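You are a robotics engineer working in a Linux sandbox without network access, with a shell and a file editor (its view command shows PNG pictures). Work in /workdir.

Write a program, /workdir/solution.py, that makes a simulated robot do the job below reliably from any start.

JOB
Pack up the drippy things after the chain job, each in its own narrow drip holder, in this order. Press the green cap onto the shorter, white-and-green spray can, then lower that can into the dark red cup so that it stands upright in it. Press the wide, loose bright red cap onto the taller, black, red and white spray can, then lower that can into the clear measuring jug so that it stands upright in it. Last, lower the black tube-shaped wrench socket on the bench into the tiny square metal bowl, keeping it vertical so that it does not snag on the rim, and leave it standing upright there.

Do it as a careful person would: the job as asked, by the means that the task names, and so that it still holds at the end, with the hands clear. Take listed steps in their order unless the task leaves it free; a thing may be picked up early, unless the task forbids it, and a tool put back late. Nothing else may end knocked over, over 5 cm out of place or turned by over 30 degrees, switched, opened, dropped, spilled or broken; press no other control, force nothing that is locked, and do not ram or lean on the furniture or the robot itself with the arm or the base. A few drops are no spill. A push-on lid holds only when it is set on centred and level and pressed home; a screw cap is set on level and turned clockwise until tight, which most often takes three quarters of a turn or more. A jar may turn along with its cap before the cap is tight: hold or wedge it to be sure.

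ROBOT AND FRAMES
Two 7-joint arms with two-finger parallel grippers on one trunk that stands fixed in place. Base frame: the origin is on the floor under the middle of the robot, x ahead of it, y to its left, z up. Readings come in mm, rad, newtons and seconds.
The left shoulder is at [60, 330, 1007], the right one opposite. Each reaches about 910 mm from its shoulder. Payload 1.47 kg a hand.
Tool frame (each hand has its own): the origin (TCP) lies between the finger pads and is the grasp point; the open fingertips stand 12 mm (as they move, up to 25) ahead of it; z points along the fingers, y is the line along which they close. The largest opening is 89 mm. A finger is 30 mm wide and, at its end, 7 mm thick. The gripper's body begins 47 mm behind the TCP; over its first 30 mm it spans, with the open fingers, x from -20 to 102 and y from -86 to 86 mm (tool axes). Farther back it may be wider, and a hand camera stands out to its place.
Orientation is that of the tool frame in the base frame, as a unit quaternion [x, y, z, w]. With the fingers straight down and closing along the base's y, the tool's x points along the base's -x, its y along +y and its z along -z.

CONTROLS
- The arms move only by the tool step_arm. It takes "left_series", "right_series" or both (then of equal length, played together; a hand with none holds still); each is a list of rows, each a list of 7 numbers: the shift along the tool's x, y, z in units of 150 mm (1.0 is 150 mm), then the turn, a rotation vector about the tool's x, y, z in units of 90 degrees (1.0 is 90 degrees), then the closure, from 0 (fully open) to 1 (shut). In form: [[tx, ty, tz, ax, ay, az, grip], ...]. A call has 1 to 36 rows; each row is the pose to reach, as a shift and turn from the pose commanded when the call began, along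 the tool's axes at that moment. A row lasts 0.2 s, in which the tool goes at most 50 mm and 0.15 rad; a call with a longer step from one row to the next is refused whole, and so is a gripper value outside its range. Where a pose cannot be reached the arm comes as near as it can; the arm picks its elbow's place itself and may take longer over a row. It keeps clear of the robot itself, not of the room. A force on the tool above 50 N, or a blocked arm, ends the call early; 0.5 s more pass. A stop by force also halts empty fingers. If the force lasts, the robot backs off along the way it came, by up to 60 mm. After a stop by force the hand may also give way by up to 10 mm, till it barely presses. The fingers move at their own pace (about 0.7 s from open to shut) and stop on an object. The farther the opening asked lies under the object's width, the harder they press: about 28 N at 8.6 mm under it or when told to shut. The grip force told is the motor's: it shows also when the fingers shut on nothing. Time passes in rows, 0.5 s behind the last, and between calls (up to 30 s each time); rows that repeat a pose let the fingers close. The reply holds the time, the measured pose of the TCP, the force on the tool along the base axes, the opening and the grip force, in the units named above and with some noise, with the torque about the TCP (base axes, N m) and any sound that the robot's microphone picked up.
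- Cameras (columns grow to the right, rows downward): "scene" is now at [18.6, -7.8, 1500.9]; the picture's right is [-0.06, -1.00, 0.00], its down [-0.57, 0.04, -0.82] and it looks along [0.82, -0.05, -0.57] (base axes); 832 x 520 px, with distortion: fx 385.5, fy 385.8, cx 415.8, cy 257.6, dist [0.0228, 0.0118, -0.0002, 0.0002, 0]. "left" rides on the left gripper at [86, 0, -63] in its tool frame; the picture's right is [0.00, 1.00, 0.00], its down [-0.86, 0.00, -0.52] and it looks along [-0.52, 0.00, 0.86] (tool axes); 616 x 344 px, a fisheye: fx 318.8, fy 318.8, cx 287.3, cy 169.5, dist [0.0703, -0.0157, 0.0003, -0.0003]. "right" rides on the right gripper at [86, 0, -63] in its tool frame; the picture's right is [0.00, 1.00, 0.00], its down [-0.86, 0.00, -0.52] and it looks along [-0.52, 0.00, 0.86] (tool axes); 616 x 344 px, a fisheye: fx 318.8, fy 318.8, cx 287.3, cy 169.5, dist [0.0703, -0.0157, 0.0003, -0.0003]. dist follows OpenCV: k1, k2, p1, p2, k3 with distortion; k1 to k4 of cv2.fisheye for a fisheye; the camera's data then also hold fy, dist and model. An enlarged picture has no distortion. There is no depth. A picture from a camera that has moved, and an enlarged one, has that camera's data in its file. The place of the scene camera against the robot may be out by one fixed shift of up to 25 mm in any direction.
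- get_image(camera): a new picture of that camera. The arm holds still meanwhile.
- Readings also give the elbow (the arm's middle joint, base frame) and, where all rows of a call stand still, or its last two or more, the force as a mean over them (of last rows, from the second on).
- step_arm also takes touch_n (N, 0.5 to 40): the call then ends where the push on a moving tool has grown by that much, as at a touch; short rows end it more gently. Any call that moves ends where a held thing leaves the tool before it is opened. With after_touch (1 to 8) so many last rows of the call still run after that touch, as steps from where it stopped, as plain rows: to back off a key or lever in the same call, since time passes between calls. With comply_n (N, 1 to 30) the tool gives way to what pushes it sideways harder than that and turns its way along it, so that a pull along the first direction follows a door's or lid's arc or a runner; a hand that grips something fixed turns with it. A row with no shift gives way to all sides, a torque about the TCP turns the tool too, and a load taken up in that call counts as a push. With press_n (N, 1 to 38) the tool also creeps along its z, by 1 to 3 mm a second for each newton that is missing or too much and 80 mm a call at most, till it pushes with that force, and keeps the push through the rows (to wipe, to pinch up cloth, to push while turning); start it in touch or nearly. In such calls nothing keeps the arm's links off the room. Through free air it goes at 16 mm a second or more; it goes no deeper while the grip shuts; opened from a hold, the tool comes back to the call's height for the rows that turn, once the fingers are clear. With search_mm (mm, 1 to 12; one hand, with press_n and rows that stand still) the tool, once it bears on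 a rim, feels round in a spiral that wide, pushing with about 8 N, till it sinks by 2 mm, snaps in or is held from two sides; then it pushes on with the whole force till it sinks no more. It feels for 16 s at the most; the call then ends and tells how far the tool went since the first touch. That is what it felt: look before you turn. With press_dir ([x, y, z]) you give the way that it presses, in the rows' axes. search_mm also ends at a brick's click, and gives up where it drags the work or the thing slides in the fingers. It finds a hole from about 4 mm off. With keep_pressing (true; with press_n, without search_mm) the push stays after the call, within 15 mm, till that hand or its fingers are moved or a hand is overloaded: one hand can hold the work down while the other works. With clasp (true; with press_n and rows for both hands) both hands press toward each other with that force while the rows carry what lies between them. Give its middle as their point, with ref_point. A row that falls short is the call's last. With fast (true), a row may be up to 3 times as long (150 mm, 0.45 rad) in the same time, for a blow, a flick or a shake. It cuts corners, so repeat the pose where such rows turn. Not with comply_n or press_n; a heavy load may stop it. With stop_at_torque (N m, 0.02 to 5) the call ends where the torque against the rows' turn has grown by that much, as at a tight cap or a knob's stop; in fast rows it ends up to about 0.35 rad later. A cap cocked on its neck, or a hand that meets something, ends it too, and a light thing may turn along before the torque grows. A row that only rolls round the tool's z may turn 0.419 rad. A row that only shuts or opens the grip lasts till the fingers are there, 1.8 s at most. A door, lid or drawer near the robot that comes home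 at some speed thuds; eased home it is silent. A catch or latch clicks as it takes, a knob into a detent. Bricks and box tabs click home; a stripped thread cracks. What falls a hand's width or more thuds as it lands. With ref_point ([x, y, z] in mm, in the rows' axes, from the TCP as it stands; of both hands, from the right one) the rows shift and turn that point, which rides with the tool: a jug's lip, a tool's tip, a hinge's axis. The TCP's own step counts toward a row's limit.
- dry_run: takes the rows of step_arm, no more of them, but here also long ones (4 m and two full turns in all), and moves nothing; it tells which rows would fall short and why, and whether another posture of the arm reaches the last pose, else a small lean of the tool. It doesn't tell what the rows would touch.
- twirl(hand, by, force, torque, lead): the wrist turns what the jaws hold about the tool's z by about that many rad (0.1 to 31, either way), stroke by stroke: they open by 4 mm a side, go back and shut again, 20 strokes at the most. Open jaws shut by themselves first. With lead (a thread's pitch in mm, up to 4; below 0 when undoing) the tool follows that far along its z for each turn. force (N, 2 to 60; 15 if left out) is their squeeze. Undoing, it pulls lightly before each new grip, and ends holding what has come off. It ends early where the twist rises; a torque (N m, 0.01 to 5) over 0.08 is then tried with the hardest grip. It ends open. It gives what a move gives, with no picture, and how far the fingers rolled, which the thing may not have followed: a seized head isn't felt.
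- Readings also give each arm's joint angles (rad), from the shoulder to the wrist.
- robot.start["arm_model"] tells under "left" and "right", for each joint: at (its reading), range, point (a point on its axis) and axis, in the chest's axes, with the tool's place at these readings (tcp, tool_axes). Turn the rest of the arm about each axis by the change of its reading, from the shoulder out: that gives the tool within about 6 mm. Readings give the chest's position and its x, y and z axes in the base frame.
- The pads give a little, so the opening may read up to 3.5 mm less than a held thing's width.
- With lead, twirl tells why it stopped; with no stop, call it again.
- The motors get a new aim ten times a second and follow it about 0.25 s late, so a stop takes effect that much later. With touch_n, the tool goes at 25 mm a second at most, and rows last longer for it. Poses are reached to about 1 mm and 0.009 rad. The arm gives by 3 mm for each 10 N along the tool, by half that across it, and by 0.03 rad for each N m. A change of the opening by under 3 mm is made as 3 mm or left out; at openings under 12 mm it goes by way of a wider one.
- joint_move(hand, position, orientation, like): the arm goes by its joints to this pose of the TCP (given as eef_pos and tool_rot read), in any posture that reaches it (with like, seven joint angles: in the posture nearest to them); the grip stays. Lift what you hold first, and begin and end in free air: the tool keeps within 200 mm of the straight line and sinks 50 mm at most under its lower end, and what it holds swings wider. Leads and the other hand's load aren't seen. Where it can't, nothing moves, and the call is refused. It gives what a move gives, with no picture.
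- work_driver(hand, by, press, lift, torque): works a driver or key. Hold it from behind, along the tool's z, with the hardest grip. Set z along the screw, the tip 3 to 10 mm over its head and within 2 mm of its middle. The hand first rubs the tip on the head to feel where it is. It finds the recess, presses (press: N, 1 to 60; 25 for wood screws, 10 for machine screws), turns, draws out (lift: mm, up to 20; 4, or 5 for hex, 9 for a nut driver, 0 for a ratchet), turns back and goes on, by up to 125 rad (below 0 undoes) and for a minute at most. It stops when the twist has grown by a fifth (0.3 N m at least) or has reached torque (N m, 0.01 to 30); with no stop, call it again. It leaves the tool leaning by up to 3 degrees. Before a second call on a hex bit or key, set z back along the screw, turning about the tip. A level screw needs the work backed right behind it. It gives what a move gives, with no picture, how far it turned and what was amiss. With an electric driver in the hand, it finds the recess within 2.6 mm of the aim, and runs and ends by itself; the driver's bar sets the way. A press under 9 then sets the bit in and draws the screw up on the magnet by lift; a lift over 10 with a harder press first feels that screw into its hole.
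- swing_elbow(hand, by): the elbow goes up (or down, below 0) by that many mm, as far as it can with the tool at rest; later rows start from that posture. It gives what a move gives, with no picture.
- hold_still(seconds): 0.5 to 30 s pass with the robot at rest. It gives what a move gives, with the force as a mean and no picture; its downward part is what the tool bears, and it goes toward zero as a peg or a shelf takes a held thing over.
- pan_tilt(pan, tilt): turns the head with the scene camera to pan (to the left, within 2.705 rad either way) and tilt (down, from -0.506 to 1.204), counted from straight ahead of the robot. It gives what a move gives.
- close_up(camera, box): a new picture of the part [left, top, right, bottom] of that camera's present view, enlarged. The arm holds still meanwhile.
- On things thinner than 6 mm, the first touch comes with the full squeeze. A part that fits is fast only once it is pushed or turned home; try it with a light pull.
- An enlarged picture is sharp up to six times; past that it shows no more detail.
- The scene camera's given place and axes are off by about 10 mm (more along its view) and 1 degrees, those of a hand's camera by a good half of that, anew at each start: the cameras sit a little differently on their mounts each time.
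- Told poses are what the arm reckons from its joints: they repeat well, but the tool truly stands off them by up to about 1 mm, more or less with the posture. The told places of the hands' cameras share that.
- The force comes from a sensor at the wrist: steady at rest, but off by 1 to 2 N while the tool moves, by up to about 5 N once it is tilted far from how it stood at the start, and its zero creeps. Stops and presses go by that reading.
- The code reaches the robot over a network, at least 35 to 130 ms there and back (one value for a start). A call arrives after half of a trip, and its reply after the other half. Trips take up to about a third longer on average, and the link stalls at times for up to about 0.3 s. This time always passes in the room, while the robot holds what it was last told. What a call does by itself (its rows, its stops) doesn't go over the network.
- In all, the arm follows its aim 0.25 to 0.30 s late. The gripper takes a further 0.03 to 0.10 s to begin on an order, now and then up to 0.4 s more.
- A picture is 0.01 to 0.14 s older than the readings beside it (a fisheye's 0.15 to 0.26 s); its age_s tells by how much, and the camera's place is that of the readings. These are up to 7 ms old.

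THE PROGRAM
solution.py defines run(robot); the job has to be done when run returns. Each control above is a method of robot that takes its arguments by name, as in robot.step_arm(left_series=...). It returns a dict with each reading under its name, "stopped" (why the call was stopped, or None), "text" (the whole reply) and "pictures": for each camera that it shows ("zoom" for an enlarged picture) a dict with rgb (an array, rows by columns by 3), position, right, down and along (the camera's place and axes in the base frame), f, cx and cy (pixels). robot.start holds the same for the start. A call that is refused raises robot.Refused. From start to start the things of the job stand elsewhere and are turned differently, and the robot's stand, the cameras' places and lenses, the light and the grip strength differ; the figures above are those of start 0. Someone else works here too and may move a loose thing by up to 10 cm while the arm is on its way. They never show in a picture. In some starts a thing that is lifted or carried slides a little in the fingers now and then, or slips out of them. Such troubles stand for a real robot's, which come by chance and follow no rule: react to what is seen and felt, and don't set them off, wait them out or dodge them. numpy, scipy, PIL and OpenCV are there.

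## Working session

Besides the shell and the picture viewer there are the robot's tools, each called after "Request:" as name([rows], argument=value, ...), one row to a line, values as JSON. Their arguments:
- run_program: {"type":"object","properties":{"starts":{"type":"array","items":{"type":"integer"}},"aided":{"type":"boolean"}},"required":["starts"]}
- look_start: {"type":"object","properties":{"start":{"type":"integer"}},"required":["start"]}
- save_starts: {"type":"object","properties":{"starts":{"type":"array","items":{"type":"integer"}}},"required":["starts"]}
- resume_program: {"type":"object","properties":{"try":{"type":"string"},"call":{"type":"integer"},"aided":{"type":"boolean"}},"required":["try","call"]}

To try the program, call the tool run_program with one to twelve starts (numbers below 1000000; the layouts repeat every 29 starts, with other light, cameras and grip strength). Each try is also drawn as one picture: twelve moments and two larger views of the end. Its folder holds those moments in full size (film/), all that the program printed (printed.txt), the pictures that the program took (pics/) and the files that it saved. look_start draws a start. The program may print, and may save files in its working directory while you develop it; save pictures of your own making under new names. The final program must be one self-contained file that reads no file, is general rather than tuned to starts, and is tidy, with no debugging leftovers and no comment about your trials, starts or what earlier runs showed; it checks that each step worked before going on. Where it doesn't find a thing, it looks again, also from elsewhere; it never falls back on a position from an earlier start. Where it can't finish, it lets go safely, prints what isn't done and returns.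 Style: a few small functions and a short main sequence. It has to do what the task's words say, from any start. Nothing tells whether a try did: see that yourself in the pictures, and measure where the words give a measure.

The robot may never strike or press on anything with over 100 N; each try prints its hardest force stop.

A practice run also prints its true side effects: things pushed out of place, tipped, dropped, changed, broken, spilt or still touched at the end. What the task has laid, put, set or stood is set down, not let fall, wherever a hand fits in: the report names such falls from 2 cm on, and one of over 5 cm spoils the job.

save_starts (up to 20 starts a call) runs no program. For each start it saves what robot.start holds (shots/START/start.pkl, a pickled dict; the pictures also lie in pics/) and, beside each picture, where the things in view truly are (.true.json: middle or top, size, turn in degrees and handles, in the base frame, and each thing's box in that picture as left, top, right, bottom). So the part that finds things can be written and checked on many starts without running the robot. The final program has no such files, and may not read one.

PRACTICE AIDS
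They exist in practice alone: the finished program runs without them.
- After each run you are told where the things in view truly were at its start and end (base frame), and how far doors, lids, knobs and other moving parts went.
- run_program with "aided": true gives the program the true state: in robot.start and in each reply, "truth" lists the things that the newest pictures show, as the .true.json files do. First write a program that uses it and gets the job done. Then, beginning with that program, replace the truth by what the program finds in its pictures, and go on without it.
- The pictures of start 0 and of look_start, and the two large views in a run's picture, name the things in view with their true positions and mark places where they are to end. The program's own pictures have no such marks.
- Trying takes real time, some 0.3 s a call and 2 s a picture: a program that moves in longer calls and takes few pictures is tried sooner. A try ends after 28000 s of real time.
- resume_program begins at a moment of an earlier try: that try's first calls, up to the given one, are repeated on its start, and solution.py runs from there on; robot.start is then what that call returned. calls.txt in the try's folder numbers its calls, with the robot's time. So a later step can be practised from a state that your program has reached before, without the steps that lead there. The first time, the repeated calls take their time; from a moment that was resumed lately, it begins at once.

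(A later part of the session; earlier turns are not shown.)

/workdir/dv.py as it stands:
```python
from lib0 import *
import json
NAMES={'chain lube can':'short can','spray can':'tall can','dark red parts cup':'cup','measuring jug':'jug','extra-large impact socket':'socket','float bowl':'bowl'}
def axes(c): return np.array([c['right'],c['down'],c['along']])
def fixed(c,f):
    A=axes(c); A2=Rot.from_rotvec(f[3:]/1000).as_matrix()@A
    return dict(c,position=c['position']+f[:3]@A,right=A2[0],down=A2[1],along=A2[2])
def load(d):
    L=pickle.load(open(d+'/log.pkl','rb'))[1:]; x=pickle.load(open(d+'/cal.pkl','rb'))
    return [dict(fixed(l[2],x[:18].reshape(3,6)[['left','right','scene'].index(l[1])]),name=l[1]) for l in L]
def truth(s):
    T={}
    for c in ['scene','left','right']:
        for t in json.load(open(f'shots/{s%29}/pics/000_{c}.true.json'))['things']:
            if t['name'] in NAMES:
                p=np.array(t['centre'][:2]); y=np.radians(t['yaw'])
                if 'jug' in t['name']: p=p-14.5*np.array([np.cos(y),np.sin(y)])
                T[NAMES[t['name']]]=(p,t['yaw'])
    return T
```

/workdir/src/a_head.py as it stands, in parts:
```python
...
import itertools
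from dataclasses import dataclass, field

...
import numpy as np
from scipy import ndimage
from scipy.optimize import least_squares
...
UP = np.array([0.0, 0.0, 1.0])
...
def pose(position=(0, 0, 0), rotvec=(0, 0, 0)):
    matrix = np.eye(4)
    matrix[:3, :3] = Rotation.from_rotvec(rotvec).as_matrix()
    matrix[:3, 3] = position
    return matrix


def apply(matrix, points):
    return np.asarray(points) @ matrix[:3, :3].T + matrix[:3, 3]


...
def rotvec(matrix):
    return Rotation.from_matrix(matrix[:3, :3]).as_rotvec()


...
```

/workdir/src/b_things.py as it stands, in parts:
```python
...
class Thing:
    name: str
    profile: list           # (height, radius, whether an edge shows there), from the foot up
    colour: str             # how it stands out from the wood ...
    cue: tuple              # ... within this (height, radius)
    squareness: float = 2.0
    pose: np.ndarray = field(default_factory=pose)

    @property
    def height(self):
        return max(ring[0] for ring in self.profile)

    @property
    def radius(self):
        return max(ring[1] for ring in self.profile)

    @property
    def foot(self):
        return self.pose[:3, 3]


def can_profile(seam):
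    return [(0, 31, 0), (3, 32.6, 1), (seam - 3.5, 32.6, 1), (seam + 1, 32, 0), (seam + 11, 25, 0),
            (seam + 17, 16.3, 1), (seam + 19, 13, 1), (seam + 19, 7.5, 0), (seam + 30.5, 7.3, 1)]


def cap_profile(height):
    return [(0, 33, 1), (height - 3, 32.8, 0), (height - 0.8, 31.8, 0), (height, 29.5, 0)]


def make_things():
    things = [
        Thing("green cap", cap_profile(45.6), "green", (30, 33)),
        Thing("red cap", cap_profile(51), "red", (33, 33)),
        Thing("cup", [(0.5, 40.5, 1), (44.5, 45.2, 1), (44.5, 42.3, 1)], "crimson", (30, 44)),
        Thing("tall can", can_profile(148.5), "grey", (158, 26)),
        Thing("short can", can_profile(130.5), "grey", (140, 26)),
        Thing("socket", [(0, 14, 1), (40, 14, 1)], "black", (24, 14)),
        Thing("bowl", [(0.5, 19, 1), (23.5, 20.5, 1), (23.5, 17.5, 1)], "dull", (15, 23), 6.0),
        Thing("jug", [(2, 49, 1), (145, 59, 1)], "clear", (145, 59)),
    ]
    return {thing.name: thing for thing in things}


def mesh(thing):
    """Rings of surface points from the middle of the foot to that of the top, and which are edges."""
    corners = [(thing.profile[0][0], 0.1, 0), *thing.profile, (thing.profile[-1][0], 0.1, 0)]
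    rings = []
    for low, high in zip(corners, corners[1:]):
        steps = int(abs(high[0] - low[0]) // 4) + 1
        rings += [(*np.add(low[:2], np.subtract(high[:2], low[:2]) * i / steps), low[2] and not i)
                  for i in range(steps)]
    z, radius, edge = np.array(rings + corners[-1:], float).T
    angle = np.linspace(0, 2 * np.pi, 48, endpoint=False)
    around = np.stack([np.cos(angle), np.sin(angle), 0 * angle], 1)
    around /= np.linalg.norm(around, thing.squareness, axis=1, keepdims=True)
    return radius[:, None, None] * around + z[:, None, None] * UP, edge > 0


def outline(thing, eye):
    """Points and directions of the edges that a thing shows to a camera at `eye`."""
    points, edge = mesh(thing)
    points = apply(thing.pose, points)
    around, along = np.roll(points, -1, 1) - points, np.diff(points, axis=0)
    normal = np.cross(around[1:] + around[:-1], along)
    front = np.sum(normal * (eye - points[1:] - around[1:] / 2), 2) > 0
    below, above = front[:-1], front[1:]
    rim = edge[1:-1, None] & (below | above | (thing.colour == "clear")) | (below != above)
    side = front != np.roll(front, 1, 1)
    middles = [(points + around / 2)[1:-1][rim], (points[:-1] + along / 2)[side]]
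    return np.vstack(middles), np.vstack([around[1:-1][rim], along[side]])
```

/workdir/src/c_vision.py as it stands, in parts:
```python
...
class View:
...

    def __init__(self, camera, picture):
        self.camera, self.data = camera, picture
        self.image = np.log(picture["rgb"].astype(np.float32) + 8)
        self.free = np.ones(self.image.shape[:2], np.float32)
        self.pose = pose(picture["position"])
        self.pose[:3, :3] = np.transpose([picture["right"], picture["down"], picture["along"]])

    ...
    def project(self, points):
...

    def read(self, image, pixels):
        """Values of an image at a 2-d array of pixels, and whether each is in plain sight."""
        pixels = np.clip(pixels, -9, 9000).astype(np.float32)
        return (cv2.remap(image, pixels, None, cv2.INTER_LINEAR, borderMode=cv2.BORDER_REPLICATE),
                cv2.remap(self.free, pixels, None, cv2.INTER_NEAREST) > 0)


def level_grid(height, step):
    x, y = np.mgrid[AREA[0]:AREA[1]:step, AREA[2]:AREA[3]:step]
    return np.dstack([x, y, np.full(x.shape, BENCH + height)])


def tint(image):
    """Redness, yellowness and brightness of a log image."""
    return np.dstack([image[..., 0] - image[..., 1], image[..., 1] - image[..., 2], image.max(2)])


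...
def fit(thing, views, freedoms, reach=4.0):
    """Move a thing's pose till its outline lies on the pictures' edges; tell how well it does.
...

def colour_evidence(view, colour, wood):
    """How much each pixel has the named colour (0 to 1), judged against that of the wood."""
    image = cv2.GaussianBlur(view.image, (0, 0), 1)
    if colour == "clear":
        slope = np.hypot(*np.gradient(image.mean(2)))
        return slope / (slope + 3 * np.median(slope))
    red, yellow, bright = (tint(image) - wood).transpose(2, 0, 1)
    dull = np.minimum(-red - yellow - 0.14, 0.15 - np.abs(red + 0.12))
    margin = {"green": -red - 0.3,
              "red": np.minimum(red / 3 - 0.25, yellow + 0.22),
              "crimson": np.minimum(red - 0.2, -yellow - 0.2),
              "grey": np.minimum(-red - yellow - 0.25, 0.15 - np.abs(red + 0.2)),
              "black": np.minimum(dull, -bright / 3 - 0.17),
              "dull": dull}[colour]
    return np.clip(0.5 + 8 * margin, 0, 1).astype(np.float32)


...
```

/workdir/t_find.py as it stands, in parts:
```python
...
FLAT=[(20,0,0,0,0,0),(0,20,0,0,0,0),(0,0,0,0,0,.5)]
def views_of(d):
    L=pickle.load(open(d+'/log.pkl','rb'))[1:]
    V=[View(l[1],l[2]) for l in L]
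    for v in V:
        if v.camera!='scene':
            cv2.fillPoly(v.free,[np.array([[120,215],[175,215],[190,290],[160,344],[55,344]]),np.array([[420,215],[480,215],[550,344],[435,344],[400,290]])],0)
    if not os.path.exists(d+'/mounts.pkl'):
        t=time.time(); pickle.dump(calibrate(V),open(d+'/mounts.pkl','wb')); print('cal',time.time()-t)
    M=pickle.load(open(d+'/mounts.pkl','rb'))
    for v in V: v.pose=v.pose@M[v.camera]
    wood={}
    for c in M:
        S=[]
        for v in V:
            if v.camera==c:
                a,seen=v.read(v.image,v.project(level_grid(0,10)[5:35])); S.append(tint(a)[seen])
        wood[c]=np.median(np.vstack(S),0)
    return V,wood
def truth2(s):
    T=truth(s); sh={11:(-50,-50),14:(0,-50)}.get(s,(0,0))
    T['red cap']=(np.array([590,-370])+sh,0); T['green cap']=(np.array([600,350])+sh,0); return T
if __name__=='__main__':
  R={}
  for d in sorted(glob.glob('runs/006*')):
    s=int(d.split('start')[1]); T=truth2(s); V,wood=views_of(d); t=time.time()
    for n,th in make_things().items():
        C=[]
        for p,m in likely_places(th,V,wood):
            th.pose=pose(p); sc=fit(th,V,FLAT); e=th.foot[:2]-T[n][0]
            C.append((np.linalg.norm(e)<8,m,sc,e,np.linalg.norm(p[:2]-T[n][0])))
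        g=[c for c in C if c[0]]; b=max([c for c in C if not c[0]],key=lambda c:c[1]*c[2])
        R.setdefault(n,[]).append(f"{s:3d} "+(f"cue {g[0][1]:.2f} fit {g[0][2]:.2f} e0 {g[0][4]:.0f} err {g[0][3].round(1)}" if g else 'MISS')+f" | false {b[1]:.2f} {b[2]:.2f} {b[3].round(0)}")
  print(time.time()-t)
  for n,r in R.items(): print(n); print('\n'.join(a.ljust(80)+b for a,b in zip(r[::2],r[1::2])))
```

```bash
cd /workdir; df -h . | tail -1; python3 - <<'E'
s=open('src/b_things.py').read()
s=s.replace('''    squareness: float = 2.0
    pose: np.ndarray = field(default_factory=pose)
''','''    grip: float = 0.0       # how high over its foot the fingertips end when it is held
    turns: tuple = (0,)     # turns about its axis that look different
    pose: np.ndarray = None
''').replace("dataclass, field","dataclass")
a=s.index('def make_things'); b=s.index('def outline')
s=s[:a]+'''def make_things():
    things = [
        Thing("green cap", cap_profile(45.6), "green", (30, 33), grip=4.5),
        Thing("red cap", cap_profile(51), "red", (33, 33), grip=4.5),
        Thing("cup", [(0.5, 40.5, 1), (44.5, 45.2, 1), (44.5, 42.3, 1)], "crimson", (30, 44)),
        Thing("tall can", can_profile(148.5), "grey", (158, 26), grip=148),
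        Thing("short can", can_profile(130.5), "grey", (140, 26), grip=125),
        Thing("socket", [(0, 14, 1), (40, 14, 1)], "black", (24, 14), grip=23),
        Thing("bowl", [(0.5, 19, 1), (23.5, 20.5, 1), (23.5, 17.5, 1)], "dull", (15, 23), turns=(0, 30, 60)),
        Thing("jug", [(2, 49, 1), (145, 59, 1)], "clear", (145, 59), turns=range(0, 360, 24)),
    ]
    return {thing.name: thing for thing in things}


def mesh(thing):
    """Rings of surface points from the middle of the foot to that of the top, and which are edges."""
    corners = [(thing.profile[0][0], 0.1, 0), *thing.profile, (thing.profile[-1][0], 0.1, 0)]
    rings = []
    for low, high in zip(corners, corners[1:]):
        steps = int(abs(high[0] - low[0]) // 4) + 1
        rings += [(*np.add(low[:2], np.subtract(high[:2], low[:2]) * i / steps), low[2] and not i)
                  for i in range(steps)]
    z, radius, edge = np.array(rings + corners[-1:], float).T[..., None]
    angle = np.linspace(0, 2 * np.pi, 48, endpoint=False)
    if thing.name == "bowl":
        radius = radius / np.linalg.norm([np.cos(angle), np.sin(angle)], 6, axis=0)
    if thing.name == "jug":
        radius = radius * (1 + 0.23 * np.exp(-((angle - np.pi) / 0.3) ** 2) * (z / thing.height) ** 8)
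    points = np.dstack([radius * np.cos(angle), radius * np.sin(angle), z + 0 * angle])
    return apply(thing.pose, points), edge > 0


def posts(thing):
    """Upright cylinders (x, y, radius, top) that enclose a thing."""
    parts = [(0, 0, z, thing.radius) for z in np.linspace(0, thing.height, 7)]
    parts += {"jug": [(75, 0, 0, 18), (90, 0, 0, 18), (-55, 0, 0, 20)], "bowl": [(0, 0, 0, 26)]}.get(thing.name, [])
    parts, top = np.array(parts), mesh(thing)[0][..., 2].max()
    return np.c_[apply(thing.pose, parts[:, :3])[:, :2], parts[:, 3], np.full(len(parts), top)]


'''+s[b:].replace("    points = apply(thing.pose, points)\n","").replace("edge[1:-1, None]","edge[1:-1]")
open('src/b_things.py','w').write(s)
s=open('src/a_head.py').read().replace("dataclass, field","dataclass, replace")
s+='''def blend(start, goal, share):
    between = start @ pose(rotvec=share * rotvec(np.linalg.inv(start) @ goal))
    between[:3, 3] = start[:3, 3] + share * (goal - start)[:3, 3]
    return between


def distance(start, goal):
    """How far (mm) and by what turn (rad) two poses lie apart."""
    return np.linalg.norm((goal - start)[:3, 3]), np.linalg.norm(rotvec(np.linalg.inv(start) @ goal))


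'''
open('src/a_head.py','w').write(s)
s=open('src/c_vision.py').read()
s=s.replace('''    def read(self, image, pixels):''','''    def cover(self, points):
        """Mask what lies behind the convex body with these points."""
        points = points.reshape(-1, 3)
        points = points[(points - self.eye) @ self.pose[:3, 2] > 25]
        if len(points):
            cv2.fillConvexPoly(self.free, cv2.convexHull(self.project(points).astype(np.int32)), 0)

    def read(self, image, pixels):''')
a=s.index('def colour_evidence')
s=s[:a]+'''def colour_evidence(view, colour):
    """How much each pixel has the named colour (0 to 1), judged against that of the wood."""
    red, yellow, bright = (tint(cv2.GaussianBlur(view.image, (0, 0), 1)) - view.wood).transpose(2, 0, 1)
    dull = np.minimum(-red - yellow - 0.14, 0.15 - np.abs(red + 0.12))
    margin = {"green": -red - 0.3,
              "red": np.minimum(red / 3 - 0.25, yellow + 0.22),
              "crimson": np.minimum(red - 0.2, -yellow - 0.2),
              "grey": np.minimum(-red - yellow - 0.25, 0.15 - np.abs(red + 0.2)),
              "black": np.minimum(dull, -bright / 3 - 0.17),
              "dull": dull}[colour]
    return np.clip(0.5 + 8 * margin, 0, 1).astype(np.float32)


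def level_evidence(view, thing, grid):
    """On a level grid: the thing's colour or, for a clear thing, the edges' directions, doubled."""
    if thing.colour != "clear":
        return view.read(colour_evidence(view, thing.colour), view.project(grid))
    flat, seen = view.read(cv2.GaussianBlur(view.image.mean(2), (0, 0), 1), view.project(grid))
    slope = ndimage.sobel(flat, 0) + 1j * ndimage.sobel(flat, 1)
    return slope ** 2 / (np.abs(slope) ** 2 + 0.1 ** 2), seen


def likely_places(thing, views):
    """Places on the bench where the thing's cue shows in all views, with its strength, best first."""
    (height, radius), step = thing.cue, 2 if thing.colour == "clear" else 3
    grid = level_grid(height, step)
    total, weight = 0, 0.3
    for view in views:
        evidence, seen = level_evidence(view, thing, grid)
        trust = seen * (2 if view.camera == "scene" else 1)
        total, weight = total + trust * evidence, weight + trust
    x, y = step * np.mgrid[-32:33, -32:33]
    beyond = np.hypot(x, y) - radius
    if thing.colour == "clear":
        kernel = (np.abs(beyond) < 3) * np.exp(-2j * np.arctan2(y, x)) / np.sum(np.abs(beyond) < 3)
    else:
        inside, outside = beyond < 0, (beyond > 3) & (beyond < 15)
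        kernel = inside / inside.sum() - outside / outside.sum()
    match = signal.fftconvolve(total / weight, kernel, "same").real
    peaks = np.argwhere((match == ndimage.maximum_filter(match, 11)) & (match > 0.1))
    return sorted([(match[i, j], grid[i, j] - height * UP) for i, j in peaks], key=lambda peak: -peak[0])


def wood_colour(views):
    samples = [view.read(tint(view.image), view.project(level_grid(0, 10)[5:35])) for view in views]
    return np.median(np.vstack([colours[seen] for colours, seen in samples]), 0)


'''
s=s.replace('''    def __init__(self, camera, picture):
        self.camera, self.data = camera, picture''','''    def __init__(self, camera, picture):
        self.camera, self.data, self.wood = camera, picture, None''')
open('src/c_vision.py','w').write(s)
s=open('src/a_head.py').read().replace("from scipy import ndimage","from scipy import ndimage, signal")
open('src/a_head.py','w').write(s)
s=open('t_find.py').read()
s=s.replace("    return V,wood","    for v in V: v.wood=wood_colour([u for u in V if u.camera==v.camera])\n    return V,wood").replace("14:(0,-50)}","14:(0,-50),3:(50,0),7:(50,50)}")
s=s[:s.index("if __name__")]+'''if __name__=='__main__':
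  for d in sorted(glob.glob('runs/006*')):
    s=int(d.split('start')[1]); T=truth2(s); V,wood=views_of(d); t=time.time(); out=f'{s:3d} '
    for n,th in make_things().items():
        C=likely_places(th,V); r=[i for i,(m,p) in enumerate(C) if np.linalg.norm(p[:2]-T[n][0])<25]
        out+=f'{n[:5]}#{r[0] if r else None} '
        if n in('jug','bowl'):
            m,p=C[r[0]]; F=[]
            for a in th.turns:
                th.pose=pose(p,np.radians(a)*UP); sc=fit(th,V,FLAT); F.append((sc,(np.degrees(rotvec(th.pose)[2])-T[n][1]+180)%360-180,(th.foot[:2]-T[n][0]).round(1)))
            F.sort(key=lambda f:-f[0]); oth=[f[0] for f in F if abs(f[1]-F[0][1])>20]
            out+=f'[cue {m:.2f}/{max([0]+[c[0] for i,c in enumerate(C) if i not in r]):.2f} fit {F[0][0]:.3f}/{max(oth+[0]):.3f} yaw {F[0][1]:.0f} {F[0][2]}] '
    print(out)
'''
open('t_find.py','w').write(s)
E
python3 t_find.py
```

```text
/dev/vda        252G  1.8G   80G   3% /
  1 green#0 red c#0 cup#0 tall #0 short#2 socke#5 bowl#0 [cue 0.67/0.43 fit 0.182/0.180 yaw 179 [0. 1.]] jug#0 [cue 0.46/0.25 fit 0.186/0.181 yaw 2 [ 0.4 -0. ]] 
 11 green#0 red c#0 cup#0 tall #1 short#0 socke#0 bowl#1 [cue 0.58/0.69 fit 0.174/0.174 yaw 91 [-0.7  0.5]] jug#0 [cue 0.49/0.28 fit 0.172/0.171 yaw -2 [ 0.  -0.5]] 
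 13 green#0 red c#0 cup#0 tall #0 short#0 socke#0 bowl#0 [cue 0.75/0.44 fit 0.216/0.148 yaw -89 [-0.2 -0.4]] jug#0 [cue 0.48/0.23 fit 0.213/0.197 yaw 1 [0.9 0.7]] 
 14 green#0 red c#0 cup#0 tall #14 short#1 socke#1 bowl#1 [cue 0.66/0.71 fit 0.190/0.042 yaw 90 [0.1 0.3]] jug#0 [cue 0.44/0.26 fit 0.173/0.170 yaw -59 [ 2.2 -0.5]] 
  2 green#0 red c#0 cup#0 tall #1 short#0 socke#0 bowl#0 [cue 0.59/0.42 fit 0.154/0.147 yaw 89 [-0.3  0.8]] jug#0 [cue 0.43/0.24 fit 0.207/0.196 yaw -3 [-0.8 -0.5]] 
  3 green#0 red c#0 cup#0 tall #0 short#2 socke#1 bowl#3 [cue 0.43/0.54 fit 0.161/0.159 yaw 0 [ 0.3 -0. ]] jug#0 [cue 0.45/0.26 fit 0.191/0.183 yaw 2 [ 1.3 -1. ]] 
  4 green#0 red c#0 cup#0 tall #1 short#2 socke#0 bowl#0 [cue 0.71/0.42 fit 0.204/0.201 yaw 88 [-0.2  1.2]] jug#0 [cue 0.43/0.26 fit 0.173/0.167 yaw 0 [ 0.2 -1. ]] 
  5 green#0 red c#0 cup#0 tall #0 short#0 socke#0 bowl#0 [cue 0.67/0.48 fit 0.157/0.069 yaw -89 [ 0.7 -1. ]] jug#0 [cue 0.46/0.25 fit 0.195/0.190 yaw -0 [0.9 0.8]] 
  6 green#0 red c#0 cup#0 tall #4 short#0 socke#0 bowl#0 [cue 0.71/0.49 fit 0.222/0.189 yaw -0 [-0.2 -0.9]] jug#0 [cue 0.38/0.25 fit 0.196/0.182 yaw -1 [1.3 0.2]] 
  7 green#0 red c#0 cup#0 tall #0 short#1 socke#1 bowl#0 [cue 0.66/0.59 fit 0.195/0.097 yaw 91 [0.3 0.2]] jug#0 [cue 0.45/0.28 fit 0.185/0.178 yaw 2 [ 0.5 -1.1]] 
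  8 green#0 red c#0 cup#0 tall #5 short#0 socke#0 bowl#0 [cue 0.66/0.40 fit 0.228/0.000 yaw -90 [-0.1  0.8]] jug#0 [cue 0.47/0.26 fit 0.194/0.186 yaw -0 [0.7 1.7]] 
  9 green#0 red c#0 cup#0 tall #0 short#0 socke#0 bowl#0 [cue 0.68/0.49 fit 0.207/0.204 yaw 90 [0.6 0.4]] jug#0 [cue 0.44/0.23 fit 0.205/0.198 yaw 5 [ 1.2 -1.5]] 
```

```bash
cd /workdir; cat > t_rank.py <<'E'
from t_find import *
import t_find
src=open('src/c_vision.py').read()
data=[(int(d.split('start')[1]),views_of(d)[0]) for d in sorted(glob.glob('runs/006*'))]
for pw in (1,2,3):
    exec(src.replace('fftconvolve(total / weight,',f'fftconvolve((total / weight)**{pw},').replace('match > 0.1','match > 0.03'))
    for n,th in make_things().items():
        if n=='jug': continue
        out=''
        for s,V in data:
            T=truth2(s); C=likely_places(th,V); r=[i for i,(m,p) in enumerate(C) if np.linalg.norm(p[:2]-T[n][0])<25]
            out+=f'{r[0]}({C[r[0]][0]:.2f}) ' if r else 'None '
        print(pw,n.ljust(10),out)
E
python3 t_rank.py; cat > v4.py <<'E'
from t_find import *
out=[]
for s in (5,9,11):
    V,_=views_of(f'runs/006_start{s}'); p,yaw=truth(s)['jug']; T=pose([*p,820],np.radians(yaw)*UP)
    z,r=np.mgrid[160:0:-.3,-90:120:.3]
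    P=apply(T,np.dstack([r,0*r,z]))
    v=max(V,key=lambda v:abs((v.eye-T[:3,3])@T[:3,1])/np.linalg.norm(v.eye-T[:3,3])*v.read(v.free,v.project(P))[1].mean()**4)
    im=v.read(v.data['rgb'],v.project(P))[0][...,::-1].copy()
    for x in (60,80,100): cv2.line(im,(int((x+90)/.3),0),(int((x+90)/.3),20),(0,255,0))
    for x in (40,80,120): cv2.line(im,(680,int((160-x)/.3)),(700,int((160-x)/.3)),(0,255,0))
    out.append(im[:,350:])
    y,r=np.mgrid[-80:80:.3,15:120:.3]
    P=apply(T,np.dstack([r,y,0*r+130]))
    v=min(V[3:],key=lambda v:np.linalg.norm((v.eye-apply(T,[80,0,0]))[:2]))
    out.append(v.read(v.data['rgb'],v.project(P))[0][...,::-1])
cv2.imwrite('my/a.png',np.hstack(out[:4]))
E
python3 v4.py
```

```text
1 green cap  0(0.65) 0(0.67) 0(0.64) 0(0.62) 0(0.64) 0(0.66) 0(0.64) 0(0.65) 0(0.64) 0(0.67) 0(0.66) 0(0.62) 
1 red cap    0(0.37) 0(0.50) 0(0.51) 0(0.47) 0(0.43) 0(0.46) 0(0.49) 0(0.46) 0(0.45) 0(0.36) 0(0.42) 0(0.48) 
1 cup        0(0.57) 0(0.56) 0(0.56) 0(0.58) 0(0.55) 0(0.59) 0(0.56) 0(0.57) 0(0.58) 0(0.58) 0(0.60) 0(0.56) 
1 tall can   0(0.59) 1(0.56) 0(0.56) 14(0.35) 1(0.51) 0(0.64) 1(0.57) 0(0.53) 4(0.44) 0(0.65) 5(0.39) 0(0.59) 
1 short can  2(0.56) 0(0.67) 0(0.65) 1(0.60) 0(0.68) 2(0.61) 2(0.51) 0(0.67) 0(0.64) 1(0.62) 0(0.62) 0(0.64) 
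1 socket     5(0.29) 0(0.57) 0(0.62) 1(0.48) 0(0.53) 1(0.41) 0(0.57) 0(0.47) 0(0.57) 1(0.49) 0(0.53) 0(0.53) 
1 bowl       0(0.67) 1(0.58) 0(0.75) 1(0.66) 0(0.59) 3(0.43) 0(0.71) 0(0.67) 0(0.71) 0(0.66) 0(0.66) 0(0.68) 
2 green cap  0(0.72) 0(0.72) 0(0.72) 0(0.65) 0(0.72) 0(0.70) 0(0.71) 0(0.72) 0(0.72) 0(0.74) 0(0.74) 0(0.66) 
2 red cap    0(0.27) 0(0.55) 0(0.52) 0(0.44) 0(0.39) 0(0.43) 0(0.50) 0(0.43) 0(0.41) 0(0.26) 0(0.38) 0(0.45) 
2 cup        0(0.66) 0(0.59) 0(0.66) 0(0.69) 0(0.65) 0(0.64) 0(0.64) 0(0.59) 0(0.65) 0(0.63) 0(0.69) 0(0.66) 
2 tall can   0(0.60) 0(0.63) 0(0.65) 0(0.44) 0(0.61) 0(0.67) 0(0.64) 0(0.62) 0(0.56) 0(0.68) 0(0.53) 0(0.63) 
2 short can  1(0.60) 0(0.71) 1(0.66) 0(0.66) 0(0.72) 1(0.64) 1(0.56) 0(0.70) 0(0.65) 1(0.65) 0(0.68) 0(0.69) 
2 socket     7(0.12) 0(0.50) 0(0.64) 1(0.46) 0(0.45) 1(0.31) 0(0.51) 0(0.36) 0(0.49) 1(0.36) 0(0.44) 0(0.44) 
2 bowl       0(0.58) 1(0.57) 0(0.63) 1(0.53) 0(0.54) 5(0.38) 0(0.59) 0(0.63) 0(0.56) 1(0.55) 0(0.50) 0(0.57) 
3 green cap  0(0.72) 0(0.71) 0(0.71) 0(0.62) 0(0.71) 0(0.68) 0(0.71) 0(0.70) 0(0.72) 0(0.74) 0(0.74) 0(0.63) 
3 red cap    0(0.19) 0(0.51) 0(0.46) 0(0.38) 0(0.31) 0(0.36) 0(0.45) 0(0.37) 0(0.34) 0(0.18) 0(0.31) 0(0.39) 
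3 cup        0(0.67) 0(0.54) 0(0.68) 0(0.70) 0(0.69) 0(0.64) 0(0.67) 0(0.53) 0(0.64) 0(0.66) 0(0.68) 0(0.66) 
3 tall can   0(0.56) 0(0.62) 0(0.64) 0(0.48) 0(0.61) 0(0.65) 0(0.63) 0(0.62) 0(0.57) 0(0.65) 0(0.58) 0(0.60) 
3 short can  1(0.59) 0(0.70) 1(0.63) 0(0.66) 0(0.70) 1(0.61) 2(0.54) 0(0.68) 0(0.62) 1(0.63) 1(0.66) 0(0.68) 
3 socket     9(0.05) 0(0.42) 0(0.58) 1(0.41) 0(0.38) 1(0.21) 0(0.43) 0(0.28) 0(0.39) 1(0.27) 0(0.35) 0(0.35) 
3 bowl       0(0.47) 1(0.52) 0(0.53) 1(0.43) 0(0.45) 5(0.33) 0(0.50) 0(0.55) 1(0.46) 1(0.45) 1(0.39) 0(0.47) 
```

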